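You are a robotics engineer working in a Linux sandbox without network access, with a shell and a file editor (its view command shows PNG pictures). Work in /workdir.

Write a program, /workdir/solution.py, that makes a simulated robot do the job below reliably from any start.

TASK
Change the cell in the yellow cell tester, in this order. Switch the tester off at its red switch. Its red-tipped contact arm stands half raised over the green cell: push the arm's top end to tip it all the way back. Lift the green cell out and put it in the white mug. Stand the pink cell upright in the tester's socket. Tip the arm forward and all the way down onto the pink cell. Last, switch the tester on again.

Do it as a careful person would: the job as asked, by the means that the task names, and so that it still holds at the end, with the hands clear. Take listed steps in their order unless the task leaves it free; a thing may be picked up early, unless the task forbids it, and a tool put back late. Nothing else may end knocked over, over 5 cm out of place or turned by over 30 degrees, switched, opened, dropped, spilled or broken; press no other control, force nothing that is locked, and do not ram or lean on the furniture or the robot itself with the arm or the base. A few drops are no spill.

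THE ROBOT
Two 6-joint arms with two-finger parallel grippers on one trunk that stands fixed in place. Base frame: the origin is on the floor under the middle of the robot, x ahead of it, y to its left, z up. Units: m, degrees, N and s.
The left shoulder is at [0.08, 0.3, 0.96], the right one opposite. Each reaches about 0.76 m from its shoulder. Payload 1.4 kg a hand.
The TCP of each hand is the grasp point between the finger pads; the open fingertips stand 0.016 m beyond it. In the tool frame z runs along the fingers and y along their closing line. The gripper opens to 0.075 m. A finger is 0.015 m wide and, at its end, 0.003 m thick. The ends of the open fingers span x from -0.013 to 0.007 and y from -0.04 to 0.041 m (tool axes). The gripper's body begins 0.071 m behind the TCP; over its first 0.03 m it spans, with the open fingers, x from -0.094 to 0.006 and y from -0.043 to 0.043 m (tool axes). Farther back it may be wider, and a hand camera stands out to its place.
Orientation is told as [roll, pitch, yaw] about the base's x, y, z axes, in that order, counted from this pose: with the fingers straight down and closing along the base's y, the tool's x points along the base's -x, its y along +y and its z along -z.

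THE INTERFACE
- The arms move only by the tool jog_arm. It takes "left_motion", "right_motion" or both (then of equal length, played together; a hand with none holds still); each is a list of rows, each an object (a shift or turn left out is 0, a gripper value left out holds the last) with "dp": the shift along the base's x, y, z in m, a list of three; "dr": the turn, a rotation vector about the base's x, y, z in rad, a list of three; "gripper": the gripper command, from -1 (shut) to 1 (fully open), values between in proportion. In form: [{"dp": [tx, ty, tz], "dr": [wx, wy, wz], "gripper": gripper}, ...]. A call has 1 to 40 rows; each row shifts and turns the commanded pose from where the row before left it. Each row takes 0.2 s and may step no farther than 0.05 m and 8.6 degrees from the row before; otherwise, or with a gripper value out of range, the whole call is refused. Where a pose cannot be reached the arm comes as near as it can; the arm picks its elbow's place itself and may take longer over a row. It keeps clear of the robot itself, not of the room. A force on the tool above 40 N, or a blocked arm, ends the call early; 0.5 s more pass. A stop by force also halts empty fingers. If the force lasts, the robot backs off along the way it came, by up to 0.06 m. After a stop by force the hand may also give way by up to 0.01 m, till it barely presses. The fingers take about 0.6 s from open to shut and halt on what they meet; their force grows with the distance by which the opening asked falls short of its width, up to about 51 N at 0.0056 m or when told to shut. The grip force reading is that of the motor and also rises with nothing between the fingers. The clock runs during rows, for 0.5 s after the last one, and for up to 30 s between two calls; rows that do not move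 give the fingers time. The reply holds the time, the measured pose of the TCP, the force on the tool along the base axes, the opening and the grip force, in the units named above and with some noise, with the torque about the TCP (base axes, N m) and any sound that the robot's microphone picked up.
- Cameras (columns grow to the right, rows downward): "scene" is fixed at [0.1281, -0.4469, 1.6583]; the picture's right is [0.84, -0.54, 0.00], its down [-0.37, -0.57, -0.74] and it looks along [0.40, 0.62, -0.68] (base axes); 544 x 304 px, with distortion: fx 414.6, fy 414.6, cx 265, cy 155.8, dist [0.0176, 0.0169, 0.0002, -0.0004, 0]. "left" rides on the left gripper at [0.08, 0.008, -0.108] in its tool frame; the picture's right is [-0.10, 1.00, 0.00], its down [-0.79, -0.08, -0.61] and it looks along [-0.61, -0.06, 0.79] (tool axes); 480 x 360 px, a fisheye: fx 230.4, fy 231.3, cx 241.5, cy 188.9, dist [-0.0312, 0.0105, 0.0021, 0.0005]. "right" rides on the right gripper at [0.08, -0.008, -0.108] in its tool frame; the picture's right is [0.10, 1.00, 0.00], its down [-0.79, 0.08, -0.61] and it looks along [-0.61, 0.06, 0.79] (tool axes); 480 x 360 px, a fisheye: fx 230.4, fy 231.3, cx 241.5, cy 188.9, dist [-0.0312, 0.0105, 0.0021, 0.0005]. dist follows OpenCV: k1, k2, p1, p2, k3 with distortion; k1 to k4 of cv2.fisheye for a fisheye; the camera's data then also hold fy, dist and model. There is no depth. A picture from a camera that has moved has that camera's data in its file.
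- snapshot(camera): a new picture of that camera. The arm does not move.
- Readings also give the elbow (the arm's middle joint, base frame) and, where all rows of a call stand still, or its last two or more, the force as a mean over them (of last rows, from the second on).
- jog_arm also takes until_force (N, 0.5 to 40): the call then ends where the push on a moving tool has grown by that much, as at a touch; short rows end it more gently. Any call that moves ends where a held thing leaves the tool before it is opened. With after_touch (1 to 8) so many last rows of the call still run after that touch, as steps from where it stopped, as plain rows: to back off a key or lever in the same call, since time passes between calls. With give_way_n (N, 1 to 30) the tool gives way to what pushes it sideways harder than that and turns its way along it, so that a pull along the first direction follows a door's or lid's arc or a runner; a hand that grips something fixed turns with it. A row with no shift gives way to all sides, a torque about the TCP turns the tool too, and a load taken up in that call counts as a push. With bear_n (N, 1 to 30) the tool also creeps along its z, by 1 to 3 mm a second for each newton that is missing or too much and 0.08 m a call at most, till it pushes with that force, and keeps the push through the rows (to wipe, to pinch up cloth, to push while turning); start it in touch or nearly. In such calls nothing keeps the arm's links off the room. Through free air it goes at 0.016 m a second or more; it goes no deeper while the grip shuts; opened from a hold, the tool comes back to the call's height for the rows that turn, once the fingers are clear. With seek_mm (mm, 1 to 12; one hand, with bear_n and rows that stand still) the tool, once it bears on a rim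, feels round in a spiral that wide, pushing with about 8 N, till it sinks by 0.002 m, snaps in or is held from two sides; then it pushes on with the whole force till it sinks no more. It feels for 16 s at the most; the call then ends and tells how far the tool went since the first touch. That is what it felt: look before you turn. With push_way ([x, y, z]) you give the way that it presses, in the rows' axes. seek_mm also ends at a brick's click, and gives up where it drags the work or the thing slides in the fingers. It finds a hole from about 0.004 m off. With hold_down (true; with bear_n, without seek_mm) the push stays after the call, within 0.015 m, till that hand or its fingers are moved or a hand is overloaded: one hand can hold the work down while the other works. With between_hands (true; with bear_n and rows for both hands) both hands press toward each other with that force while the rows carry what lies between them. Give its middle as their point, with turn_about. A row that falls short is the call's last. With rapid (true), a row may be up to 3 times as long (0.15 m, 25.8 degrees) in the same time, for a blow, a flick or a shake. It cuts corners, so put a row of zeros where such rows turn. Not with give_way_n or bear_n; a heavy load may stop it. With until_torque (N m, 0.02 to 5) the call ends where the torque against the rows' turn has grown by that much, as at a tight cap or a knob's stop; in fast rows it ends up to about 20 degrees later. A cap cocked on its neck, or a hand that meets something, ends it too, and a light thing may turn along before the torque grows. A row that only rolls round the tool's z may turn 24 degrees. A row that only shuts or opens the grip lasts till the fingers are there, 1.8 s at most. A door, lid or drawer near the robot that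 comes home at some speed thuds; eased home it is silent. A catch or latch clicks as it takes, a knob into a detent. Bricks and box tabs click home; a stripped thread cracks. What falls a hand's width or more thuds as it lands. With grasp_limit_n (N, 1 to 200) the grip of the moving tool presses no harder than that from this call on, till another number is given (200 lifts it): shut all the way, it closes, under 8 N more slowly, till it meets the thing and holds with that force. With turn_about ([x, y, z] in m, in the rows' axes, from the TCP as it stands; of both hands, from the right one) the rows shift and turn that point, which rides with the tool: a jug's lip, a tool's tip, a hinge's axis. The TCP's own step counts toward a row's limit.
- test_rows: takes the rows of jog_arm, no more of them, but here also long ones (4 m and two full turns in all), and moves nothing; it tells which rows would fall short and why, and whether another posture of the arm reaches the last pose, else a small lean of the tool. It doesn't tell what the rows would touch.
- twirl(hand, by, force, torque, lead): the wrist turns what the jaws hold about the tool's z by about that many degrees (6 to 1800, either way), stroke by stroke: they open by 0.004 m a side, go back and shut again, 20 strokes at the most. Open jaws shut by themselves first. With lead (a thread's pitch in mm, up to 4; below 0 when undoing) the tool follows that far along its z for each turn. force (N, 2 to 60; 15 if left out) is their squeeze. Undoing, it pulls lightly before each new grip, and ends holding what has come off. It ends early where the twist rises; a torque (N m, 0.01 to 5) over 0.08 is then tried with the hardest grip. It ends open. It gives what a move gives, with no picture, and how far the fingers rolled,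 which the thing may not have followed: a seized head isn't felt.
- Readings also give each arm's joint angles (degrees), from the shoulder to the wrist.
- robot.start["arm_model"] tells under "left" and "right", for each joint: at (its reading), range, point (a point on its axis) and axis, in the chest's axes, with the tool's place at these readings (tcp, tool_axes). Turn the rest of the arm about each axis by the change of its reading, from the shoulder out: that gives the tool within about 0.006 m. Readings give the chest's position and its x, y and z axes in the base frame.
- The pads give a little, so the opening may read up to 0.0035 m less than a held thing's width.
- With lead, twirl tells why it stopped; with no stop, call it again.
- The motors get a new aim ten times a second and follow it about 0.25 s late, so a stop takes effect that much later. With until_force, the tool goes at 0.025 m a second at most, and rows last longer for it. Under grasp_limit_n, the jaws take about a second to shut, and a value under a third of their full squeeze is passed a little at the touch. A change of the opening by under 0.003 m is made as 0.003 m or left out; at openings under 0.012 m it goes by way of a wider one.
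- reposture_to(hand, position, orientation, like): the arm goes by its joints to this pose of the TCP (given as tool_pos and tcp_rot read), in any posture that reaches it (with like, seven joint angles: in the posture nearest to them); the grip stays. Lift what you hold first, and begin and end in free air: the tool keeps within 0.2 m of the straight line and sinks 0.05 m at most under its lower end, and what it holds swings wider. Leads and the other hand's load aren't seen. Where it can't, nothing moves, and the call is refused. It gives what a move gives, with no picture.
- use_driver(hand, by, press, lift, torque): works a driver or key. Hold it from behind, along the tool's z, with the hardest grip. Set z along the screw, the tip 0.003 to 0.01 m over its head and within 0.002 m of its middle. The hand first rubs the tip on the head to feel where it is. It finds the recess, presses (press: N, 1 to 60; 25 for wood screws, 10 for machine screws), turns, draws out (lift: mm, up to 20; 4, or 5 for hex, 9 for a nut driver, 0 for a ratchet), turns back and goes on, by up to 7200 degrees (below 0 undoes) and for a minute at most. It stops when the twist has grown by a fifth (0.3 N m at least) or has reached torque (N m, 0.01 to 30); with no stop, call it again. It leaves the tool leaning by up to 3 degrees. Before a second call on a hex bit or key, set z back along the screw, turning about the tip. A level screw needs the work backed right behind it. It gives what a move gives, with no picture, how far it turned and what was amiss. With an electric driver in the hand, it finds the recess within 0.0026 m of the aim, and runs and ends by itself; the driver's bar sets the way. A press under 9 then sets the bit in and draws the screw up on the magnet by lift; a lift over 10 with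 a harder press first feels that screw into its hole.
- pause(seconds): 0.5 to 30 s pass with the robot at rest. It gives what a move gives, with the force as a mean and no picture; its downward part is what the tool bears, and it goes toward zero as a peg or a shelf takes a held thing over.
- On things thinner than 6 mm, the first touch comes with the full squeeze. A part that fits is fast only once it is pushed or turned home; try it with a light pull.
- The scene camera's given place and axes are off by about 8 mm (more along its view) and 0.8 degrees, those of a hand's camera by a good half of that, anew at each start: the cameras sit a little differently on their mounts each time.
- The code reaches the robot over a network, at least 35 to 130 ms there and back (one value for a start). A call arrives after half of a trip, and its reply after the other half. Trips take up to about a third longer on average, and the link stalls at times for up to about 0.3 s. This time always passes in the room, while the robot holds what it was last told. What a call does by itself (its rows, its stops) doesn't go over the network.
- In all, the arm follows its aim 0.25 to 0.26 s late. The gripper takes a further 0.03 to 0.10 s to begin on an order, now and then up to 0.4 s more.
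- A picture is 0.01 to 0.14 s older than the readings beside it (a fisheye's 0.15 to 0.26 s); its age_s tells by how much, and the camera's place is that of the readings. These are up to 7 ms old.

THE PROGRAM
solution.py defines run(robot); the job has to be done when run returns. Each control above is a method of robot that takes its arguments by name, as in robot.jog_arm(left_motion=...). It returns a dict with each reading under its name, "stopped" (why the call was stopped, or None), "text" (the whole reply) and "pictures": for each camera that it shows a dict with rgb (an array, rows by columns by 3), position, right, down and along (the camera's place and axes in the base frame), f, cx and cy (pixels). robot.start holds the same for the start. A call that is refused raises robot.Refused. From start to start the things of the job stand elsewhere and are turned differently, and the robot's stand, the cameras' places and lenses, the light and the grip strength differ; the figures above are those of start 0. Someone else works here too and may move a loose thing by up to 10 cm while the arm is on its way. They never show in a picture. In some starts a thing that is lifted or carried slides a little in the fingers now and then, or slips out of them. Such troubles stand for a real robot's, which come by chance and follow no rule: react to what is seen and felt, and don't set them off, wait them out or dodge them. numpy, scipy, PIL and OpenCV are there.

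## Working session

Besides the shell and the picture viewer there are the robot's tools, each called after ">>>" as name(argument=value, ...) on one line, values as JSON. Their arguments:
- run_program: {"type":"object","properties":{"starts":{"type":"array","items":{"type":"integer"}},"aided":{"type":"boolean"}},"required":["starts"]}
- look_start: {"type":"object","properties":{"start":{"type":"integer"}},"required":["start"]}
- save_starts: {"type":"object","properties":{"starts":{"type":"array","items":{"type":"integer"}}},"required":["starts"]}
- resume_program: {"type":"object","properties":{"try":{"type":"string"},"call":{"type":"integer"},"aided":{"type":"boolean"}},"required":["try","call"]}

Start 0 reads:
time: 0.0
left_tool_pos: [0.398, 0.2986, 0.8859]
left_tcp_rot: [0.0, -0.3, -0.6]
left_wrist_force: [0.7, -0.7, 0.7]
left_wrist_torque: [0.01, 0.04, 0.0]
left_opening: 0.0751
left_grip_force: 0.0
left_joint angles: [0.2, 26.7, 0.0, 93.1, 60.0, 90.0, -0.3]
left_elbow: [0.1981, 0.2991, 1.1959]
right_tool_pos: [0.3977, -0.3004, 0.8849]
right_tcp_rot: [0.4, -0.2, 0.0]
right_wrist_force: [0.0, -0.6, -0.9]
right_wrist_torque: [0.01, -0.03, 0.0]
right_opening: 0.0751
right_grip_force: 0.1
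right_joint angles: [-0.2, 26.7, 0.0, 93.3, 59.8, 89.6, -0.3]
right_elbow: [0.199, -0.301, 1.196]
chest position: [0.0001, 0.0, 0.96]
chest axes: [[1.0, 0.0, 0.0], [0.0, 1.0, 0.0], [0.0, 0.0, 1.0]]
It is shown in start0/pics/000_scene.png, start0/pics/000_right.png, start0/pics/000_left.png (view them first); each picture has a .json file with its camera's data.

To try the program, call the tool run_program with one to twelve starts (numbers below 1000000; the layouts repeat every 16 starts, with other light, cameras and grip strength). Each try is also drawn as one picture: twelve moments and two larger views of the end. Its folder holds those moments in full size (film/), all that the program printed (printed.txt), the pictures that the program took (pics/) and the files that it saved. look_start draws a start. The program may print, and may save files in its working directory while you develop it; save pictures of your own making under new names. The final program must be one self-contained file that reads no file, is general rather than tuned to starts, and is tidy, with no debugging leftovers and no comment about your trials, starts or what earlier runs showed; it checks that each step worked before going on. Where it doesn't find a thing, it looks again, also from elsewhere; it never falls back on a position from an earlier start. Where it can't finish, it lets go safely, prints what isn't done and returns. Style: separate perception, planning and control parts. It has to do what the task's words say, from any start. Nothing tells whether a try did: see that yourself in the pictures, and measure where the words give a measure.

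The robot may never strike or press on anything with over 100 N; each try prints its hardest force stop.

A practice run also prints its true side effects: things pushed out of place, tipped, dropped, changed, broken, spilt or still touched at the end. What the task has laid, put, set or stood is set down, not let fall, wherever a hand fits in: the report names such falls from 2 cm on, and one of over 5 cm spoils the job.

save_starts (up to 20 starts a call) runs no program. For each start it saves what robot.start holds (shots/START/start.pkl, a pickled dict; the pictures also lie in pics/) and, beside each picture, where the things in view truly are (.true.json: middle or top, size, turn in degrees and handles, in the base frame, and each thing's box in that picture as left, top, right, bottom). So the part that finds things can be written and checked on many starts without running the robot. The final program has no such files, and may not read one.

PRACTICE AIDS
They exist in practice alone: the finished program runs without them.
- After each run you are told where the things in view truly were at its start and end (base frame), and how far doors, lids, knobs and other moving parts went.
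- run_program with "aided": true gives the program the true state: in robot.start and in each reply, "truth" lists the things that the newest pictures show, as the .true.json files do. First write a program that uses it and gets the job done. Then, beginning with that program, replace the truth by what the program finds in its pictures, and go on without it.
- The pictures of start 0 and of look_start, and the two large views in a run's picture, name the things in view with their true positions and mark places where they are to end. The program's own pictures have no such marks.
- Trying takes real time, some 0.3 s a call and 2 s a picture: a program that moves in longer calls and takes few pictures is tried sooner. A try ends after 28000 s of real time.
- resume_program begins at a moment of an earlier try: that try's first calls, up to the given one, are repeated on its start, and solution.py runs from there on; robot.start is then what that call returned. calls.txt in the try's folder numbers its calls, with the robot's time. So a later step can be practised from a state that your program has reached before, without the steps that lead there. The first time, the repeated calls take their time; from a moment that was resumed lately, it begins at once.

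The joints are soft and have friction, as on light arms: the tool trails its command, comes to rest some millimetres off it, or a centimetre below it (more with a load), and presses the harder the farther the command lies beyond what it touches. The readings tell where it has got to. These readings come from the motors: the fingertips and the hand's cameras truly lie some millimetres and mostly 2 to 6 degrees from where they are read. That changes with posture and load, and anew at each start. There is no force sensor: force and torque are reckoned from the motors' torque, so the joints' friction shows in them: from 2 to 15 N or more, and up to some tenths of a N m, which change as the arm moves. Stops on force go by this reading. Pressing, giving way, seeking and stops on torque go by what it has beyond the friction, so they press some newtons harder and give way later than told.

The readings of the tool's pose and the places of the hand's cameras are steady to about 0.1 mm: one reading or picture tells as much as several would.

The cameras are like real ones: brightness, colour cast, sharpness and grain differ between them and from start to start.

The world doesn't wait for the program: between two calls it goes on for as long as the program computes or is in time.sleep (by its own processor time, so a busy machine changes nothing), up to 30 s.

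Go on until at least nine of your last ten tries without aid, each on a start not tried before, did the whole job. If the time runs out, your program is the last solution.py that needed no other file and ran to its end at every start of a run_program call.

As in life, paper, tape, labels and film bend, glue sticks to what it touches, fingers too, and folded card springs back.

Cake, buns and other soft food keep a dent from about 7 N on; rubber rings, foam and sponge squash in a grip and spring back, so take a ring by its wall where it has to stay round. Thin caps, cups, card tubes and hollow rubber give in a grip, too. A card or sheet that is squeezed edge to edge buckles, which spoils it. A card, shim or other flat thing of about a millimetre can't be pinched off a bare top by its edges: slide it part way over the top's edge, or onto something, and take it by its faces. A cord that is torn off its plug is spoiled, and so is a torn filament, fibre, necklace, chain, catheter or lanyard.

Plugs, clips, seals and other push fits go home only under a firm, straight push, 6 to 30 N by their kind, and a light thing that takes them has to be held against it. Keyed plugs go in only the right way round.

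```bash
cd /workdir; ls -laR . | head -50; cat start0/pics/*.json; nproc; python3 -c "import cv2, scipy, numpy; print(cv2.__version__, scipy.__version__, numpy.__version__)"
```

```text
.:
total 16
drwxr-xr-x  4 agent agent 4096 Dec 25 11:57 .
drwxr-xr-x 22 root  root  4096 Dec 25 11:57 ..
drwxr-xr-x  2 agent agent 4096 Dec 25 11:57 pics
drwxr-xr-x  3 agent agent 4096 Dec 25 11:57 start0

./pics:
total 8
drwxr-xr-x 2 agent agent 4096 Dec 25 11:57 .
drwxr-xr-x 4 agent agent 4096 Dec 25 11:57 ..

./start0:
total 12
drwxr-xr-x 3 agent agent 4096 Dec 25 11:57 .
drwxr-xr-x 4 agent agent 4096 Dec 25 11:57 ..
drwxr-xr-x 2 agent agent 4096 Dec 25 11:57 pics

./start0/pics:
total 788
drwxr-xr-x 2 agent agent   4096 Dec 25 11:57 .
drwxr-xr-x 3 agent agent   4096 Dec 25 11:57 ..
-rw-r--r-- 1 agent agent    272 Jan  1  1970 000_left.json
-rw-r--r-- 1 agent agent 265705 Jan  1  1970 000_left.png
-rw-r--r-- 1 agent agent    274 Jan  1  1970 000_right.json
-rw-r--r-- 1 agent agent 246344 Jan  1  1970 000_right.png
-rw-r--r-- 1 agent agent    277 Jan  1  1970 000_scene.json
-rw-r--r-- 1 agent agent 268515 Jan  1  1970 000_scene.png
{"position": [0.3183, 0.3077, 0.9933], "right": [0.1063, 0.9943, 0.0], "down": [0.7835, -0.0838, 0.6158], "along": [0.6123, -0.0655, -0.7879], "f": 230.4, "cx": 241.5, "cy": 188.9, "fy": 231.3, "dist": [-0.0312, 0.0105, 0.0021, 0.0005], "model": "fisheye", "age_s": 0.206}{"position": [0.3172, -0.3092, 0.9919], "right": [-0.0989, 0.995, 0.0061], "down": [0.7854, 0.0743, 0.6145], "along": [0.6111, 0.0656, -0.7888], "f": 230.4, "cx": 241.5, "cy": 188.9, "fy": 231.3, "dist": [-0.0312, 0.0105, 0.0021, 0.0005], "model": "fisheye", "age_s": 0.206}{"position": [0.1281, -0.4469, 1.6583], "right": [0.8387, -0.5447, 0.0], "down": [-0.3685, -0.5674, -0.7364], "along": [0.4011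, 0.6176, -0.6766], "f": 414.6, "cx": 265.0, "cy": 155.8, "fy": 414.6, "dist": [0.0176, 0.0169, 0.0002, -0.0004, 0], "model": "radial", "age_s": 0.042}2
4.12.0 1.16.1 2.3.5
```

View /workdir/start0/pics/000_scene.png

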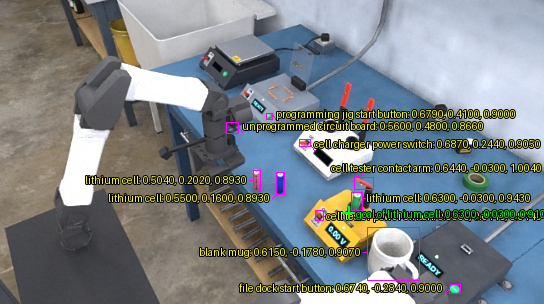

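View /workdir/start0/pics/000_right.png

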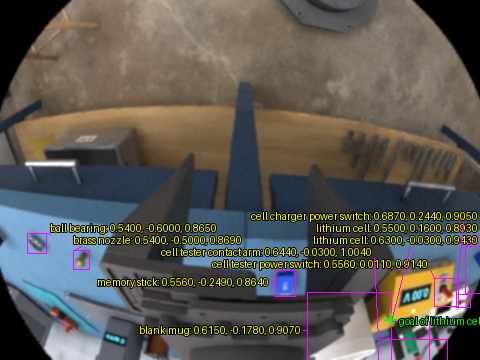

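View /workdir/start0/pics/000_left.png

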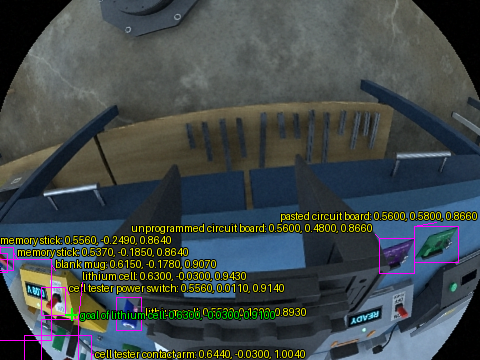

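>>> save_starts(starts=[0,1,2,3,4,5,6,7,8,9,10,11,12,13,14,15])

```text
shots/0: start.pkl, pics/000_scene.true.json, pics/000_right.true.json, pics/000_left.true.json
shots/1: start.pkl, pics/000_scene.true.json, pics/000_right.true.json, pics/000_left.true.json
shots/2: start.pkl, pics/000_scene.true.json, pics/000_right.true.json, pics/000_left.true.json
shots/3: start.pkl, pics/000_scene.true.json, pics/000_right.true.json, pics/000_left.true.json
shots/4: start.pkl, pics/000_scene.true.json, pics/000_right.true.json, pics/000_left.true.json
shots/5: start.pkl, pics/000_scene.true.json, pics/000_right.true.json, pics/000_left.true.json
shots/6: start.pkl, pics/000_scene.true.json, pics/000_right.true.json, pics/000_left.true.json
shots/7: start.pkl, pics/000_scene.true.json, pics/000_right.true.json, pics/000_left.true.json
shots/8: start.pkl, pics/000_scene.true.json, pics/000_right.true.json, pics/000_left.true.json
shots/9: start.pkl, pics/000_scene.true.json, pics/000_right.true.json, pics/000_left.true.json
shots/10: start.pkl, pics/000_scene.true.json, pics/000_right.true.json, pics/000_left.true.json
shots/11: start.pkl, pics/000_scene.true.json, pics/000_right.true.json, pics/000_left.true.json
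shots/12: start.pkl, pics/000_scene.true.json, pics/000_right.true.json, pics/000_left.true.json
shots/13: start.pkl, pics/000_scene.true.json, pics/000_right.true.json, pics/000_left.true.json
shots/14: start.pkl, pics/000_scene.true.json, pics/000_right.true.json, pics/000_left.true.json
shots/15: start.pkl, pics/000_scene.true.json, pics/000_right.true.json, pics/000_left.true.json
```

```bash
cd /workdir; ls -R shots/0; cat shots/0/pics/000_scene.true.json; echo; python3 -c "
import pickle
d=pickle.load(open('shots/0/start.pkl','rb'))
for k,v in d.items():
    if k=='pictures':
        for c,p in v.items(): print(c,{a:(b if a!='rgb' else b.shape) for a,b in p.items()})
    else: print(k,repr(v))
"
```

```text
shots/0:
pics
start.pkl

shots/0/pics:
000_left.json
000_left.png
000_left.true.json
000_right.json
000_right.png
000_right.true.json
000_scene.json
000_scene.png
000_scene.true.json
{"time_s": 0.0, "things": [{"name": "cell tester power switch", "centre": [0.556, 0.011, 0.914], "handles": [[0.554, 0.011, 0.918]], "moves": "turns", "axis": [0.0, 1.0, 0.0], "pivot": [0.562, 0.011, 0.899], "now": 44.0, "shut_open": [0.0, 44.0], "box": [315, 210, 323, 220]}, {"name": "cell tester contact arm", "centre": [0.644, -0.03, 1.004], "handles": [[0.625, -0.03, 1.023]], "moves": "turns", "axis": [0.0, 1.0, 0.0], "pivot": [0.666, -0.03, 0.982], "now": 44.9, "shut_open": [0.0, 100.0], "box": [354, 177, 373, 189]}, {"name": "lithium cell", "centre": [0.63, -0.03, 0.943], "size": [0.018, 0.018, 0.066], "yaw": 0.0, "tilt": 0, "foot_top_z": [0.91, 0.975], "box": [351, 192, 362, 210]}, {"name": "blank mug", "centre": [0.615, -0.178, 0.907], "size": [0.08, 0.117, 0.095], "yaw": 0.0, "tilt": 0, "foot_top_z": [0.86, 0.955], "box": [367, 227, 419, 280]}, {"name": "lithium cell", "centre":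 [0.504, 0.202, 0.893], "size": [0.018, 0.018, 0.066], "yaw": -34.0, "tilt": 0, "foot_top_z": [0.86, 0.925], "box": [253, 170, 260, 191]}, {"name": "cell tester socket", "top": [0.63, -0.03, 0.91], "size": [0.022, 0.022], "yaw": -90.0}, {"name": "memory stick", "centre": [0.556, -0.249, 0.864], "size": [0.019, 0.054, 0.009], "yaw": -80.0, "tilt": 0, "foot_top_z": [0.86, 0.869]}, {"name": "memory stick", "centre": [0.537, -0.185, 0.864], "size": [0.019, 0.054, 0.009], "yaw": -74.0, "tilt": 0, "foot_top_z": [0.86, 0.869]}, {"name": "lithium cell", "centre": [0.55, 0.16, 0.893], "size": [0.018, 0.018, 0.066], "yaw": 0.0, "tilt": 0, "foot_top_z": [0.86, 0.925], "box": [276, 172, 284, 194]}, {"name": "brass nozzle", "centre": [0.54, -0.5, 0.869], "size": [0.015, 0.013, 0.018], "yaw": 0.0, "tilt": 0, "foot_top_z": [0.86, 0.878]}, {"name": "unprogrammed circuit board", "centre": [0.56, 0.48, 0.866], "size": [0.07, 0.05, 0.012], "yaw": -83.0, "tilt": 0, "foot_top_z": [0.86, 0.872], "box": [226, 122, 238, 133]}, {"name": "file dock start button", "centre": [0.674, -0.284, 0.9], "handles": [[0.671, -0.284, 0.903]], "moves": "slides", "axis": [0.71, 0.0, -0.71], "now": -0.0, "shut_open": [0.0, 0.004], "box": [449, 284, 460, 293]}, {"name": "cell charger power switch", "centre": [0.687, 0.244, 0.905], "handles": [[0.683, 0.244, 0.907]], "moves": "turns", "axis": [0.0, 1.0, 0.0], "pivot": [0.702, 0.244, 0.899], "now": -0.0, "shut_open": [0.0, 44.0], "box": [299, 139, 310, 146]}, {"name": "programming jig start button", "centre": [0.679, 0.41, 0.9], "handles": [[0.676, 0.41, 0.903]], "moves": "slides", "axis": [0.71, 0.0, -0.71], "now": -0.0, "shut_open": [0.0, 0.004], "box": [266, 113, 272, 119]}, {"name": "pasted circuit board", "centre": [0.56, 0.58, 0.866], "size": [0.07, 0.05, 0.012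], "yaw": -90.0, "tilt": 0, "foot_top_z": [0.86, 0.872]}, {"name": "ball bearing", "centre": [0.54, -0.6, 0.865], "size": [0.03, 0.029, 0.01], "yaw": 0.0, "tilt": 0, "foot_top_z": [0.86, 0.87]}]}
stopped None
text 'time: 0.0\nleft_tool_pos: [0.398, 0.2986, 0.8859]\nleft_tcp_rot: [0.0, -0.3, -0.6]\nleft_wrist_force: [0.7, -0.7, 0.7]\nleft_wrist_torque: [0.01, 0.04, 0.0]\nleft_opening: 0.0751\nleft_grip_force: 0.0\nleft_joint angles: [0.2, 26.7, 0.0, 93.1, 60.0, 90.0, -0.3]\nleft_elbow: [0.1981, 0.2991, 1.1959]\nright_tool_pos: [0.3977, -0.3004, 0.8849]\nright_tcp_rot: [0.4, -0.2, 0.0]\nright_wrist_force: [0.0, -0.6, -0.9]\nright_wrist_torque: [0.01, -0.03, 0.0]\nright_opening: 0.0751\nright_grip_force: 0.1\nright_joint angles: [-0.2, 26.7, 0.0, 93.3, 59.8, 89.6, -0.3]\nright_elbow: [0.199, -0.301, 1.196]\nchest position: [0.0001, 0.0, 0.96]\nchest axes: [[1.0, 0.0, 0.0], [0.0, 1.0, 0.0], [0.0, 0.0, 1.0]]'
time 0.0
left_tool_pos [0.398, 0.2986, 0.8859]
left_tcp_rot [0.0, -0.3, -0.6]
left_wrist_force [0.7, -0.7, 0.7]
left_wrist_torque [0.01, 0.04, 0.0]
left_opening 0.0751
left_grip_force 0.0
left_joint angles [0.2, 26.7, 0.0, 93.1, 60.0, 90.0, -0.3]
left_elbow [0.1981, 0.2991, 1.1959]
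right_tool_pos [0.3977, -0.3004, 0.8849]
right_tcp_rot [0.4, -0.2, 0.0]
right_wrist_force [0.0, -0.6, -0.9]
right_wrist_torque [0.01, -0.03, 0.0]
right_opening 0.0751
right_grip_force 0.1
right_joint angles [-0.2, 26.7, 0.0, 93.3, 59.8, 89.6, -0.3]
right_elbow [0.199, -0.301, 1.196]
chest position [0.0001, 0.0, 0.96]
chest axes [[1.0, 0.0, 0.0], [0.0, 1.0, 0.0], [0.0, 0.0, 1.0]]
scene {'position': array([ 0.1281, -0.4469,  1.6583]), 'right': array([ 0.8387, -0.5447,  0.    ]), 'down': array([-0.3685, -0.5674, -0.7364]), 'along': array([ 0.4011,  0.6176, -0.6766]), 'f': 414.6, 'cx': 265.0, 'cy': 155.8, 'fy': 414.6, 'dist': array([ 0.0176,  0.0169,  0.0002, -0.0004,  0.    ]), 'model': 'radial', 'age_s': 0.042, 'rgb': (304, 544, 3)}
right {'position': array([ 0.3172, -0.3092,  0.9919]), 'right': array([-0.0989,  0.995 ,  0.0061]), 'down': array([0.7854, 0.0743, 0.6145]), 'along': array([ 0.6111,  0.0656, -0.7888]), 'f': 230.4, 'cx': 241.5, 'cy': 188.9, 'fy': 231.3, 'dist': array([-0.0312,  0.0105,  0.0021,  0.0005]), 'model': 'fisheye', 'age_s': 0.206, 'rgb': (360, 480, 3)}
left {'position': array([0.3183, 0.3077, 0.9933]), 'right': array([0.1063, 0.9943, 0.    ]), 'down': array([ 0.7835, -0.0838,  0.6158]), 'along': array([ 0.6123, -0.0655, -0.7879]), 'f': 230.4, 'cx': 241.5, 'cy': 188.9, 'fy': 231.3, 'dist': array([-0.0312,  0.0105,  0.0021,  0.0005]), 'model': 'fisheye', 'age_s': 0.206, 'rgb': (360, 480, 3)}
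arm_model {'left': {'at': [0.24, 26.66, 0.0, 93.12, 59.96, 89.96, -0.32], 'range': [[-148.0, 173.0], [-88.0, 118.0], [0.0, 0.0], [2.0, 175.0], [-88.0, 88.0], [2.0, 178.0], [-118.0, 118.0]], 'point': [[0.06, 0.3, -0.0409], [0.08, 0.2999, 0.0], [0.08, 0.2999, 0.0], [0.1984, 0.2994, 0.2359], [0.4409, 0.2984, 0.1664], [0.4807, 0.2983, 0.0925], [0.4414, 0.2984, 0.0571]], 'axis': [[0.0, 0.0, -1.0], [0.0042, 1.0, 0.0], [0.0, 0.0, 0.0], [0.0042, 1.0, 0.0], [0.0042, 1.0, 0.0], [1.0, -0.0042, 0.0046], [-0.0046, 0.0006, 1.0]], 'slides': [False, False, False, False, False, False, False], 'tcp': [0.398, 0.2987, -0.0741], 'tool_axes': [[-0.9999, 0.0097, -0.0046], [0.0097, 1.0, -0.0006], [0.0046, -0.0006, -1.0]]}, 'right': {'at': [-0.24, 26.72, 0.0, 93.29, 59.83, 89.63, -0.29], 'range': [[-148.0, 173.0], [-88.0, 118.0], [0.0, 0.0], [2.0, 175.0], [-88.0, 88.0], [2.0, 178.0], [-118.0, 118.0]], 'point': [[0.06, -0.3, -0.0409], [0.08, -0.3001, 0.0], [0.08, -0.3001, 0.0], [0.1987, -0.3006, 0.2358], [0.4409, -0.3016, 0.1652], [0.4806, -0.3018, 0.0913], [0.4412, -0.3014, 0.0559]], 'axis': [[0.0, 0.0, 1.0], [0.0042, 1.0, 0.0], [0.0, 0.0, 0.0], [0.0042, 1.0, 0.0], [0.0042, 1.0, 0.0], [-1.0, 0.0042, -0.0027], [0.0027, 0.0065, -1.0]], 'slides': [False, False, False, False, False, False, False], 'tcp': [0.3975, -0.3006, -0.0752], 'tool_axes': [[-1.0, -0.0008, -0.0027], [-0.0008, 1.0, 0.0065], [0.0027, 0.0065, -1.0]]}}
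```

```bash
cd /workdir; mkdir -p my; python3 -c "
import cv2,numpy as np
ims=[cv2.imread(f'shots/{i}/pics/000_scene.png') for i in range(16)]
print([i.shape for i in ims])
for k in range(2):
    rows=[np.hstack(ims[k*8+r*2:k*8+r*2+2]) for r in range(4)]
    cv2.imwrite(f'my/scenes{k}.png',np.vstack(rows))
cv2.imwrite('my/s0big.png',cv2.resize(ims[0],None,fx=3,fy=3,interpolation=cv2.INTER_CUBIC))
"
```

```text
[(304, 544, 3), (304, 544, 3), (304, 544, 3), (304, 544, 3), (304, 544, 3), (304, 544, 3), (304, 544, 3), (304, 544, 3), (304, 544, 3), (304, 544, 3), (304, 544, 3), (304, 544, 3), (304, 544, 3), (304, 544, 3), (304, 544, 3), (304, 544, 3)]
```

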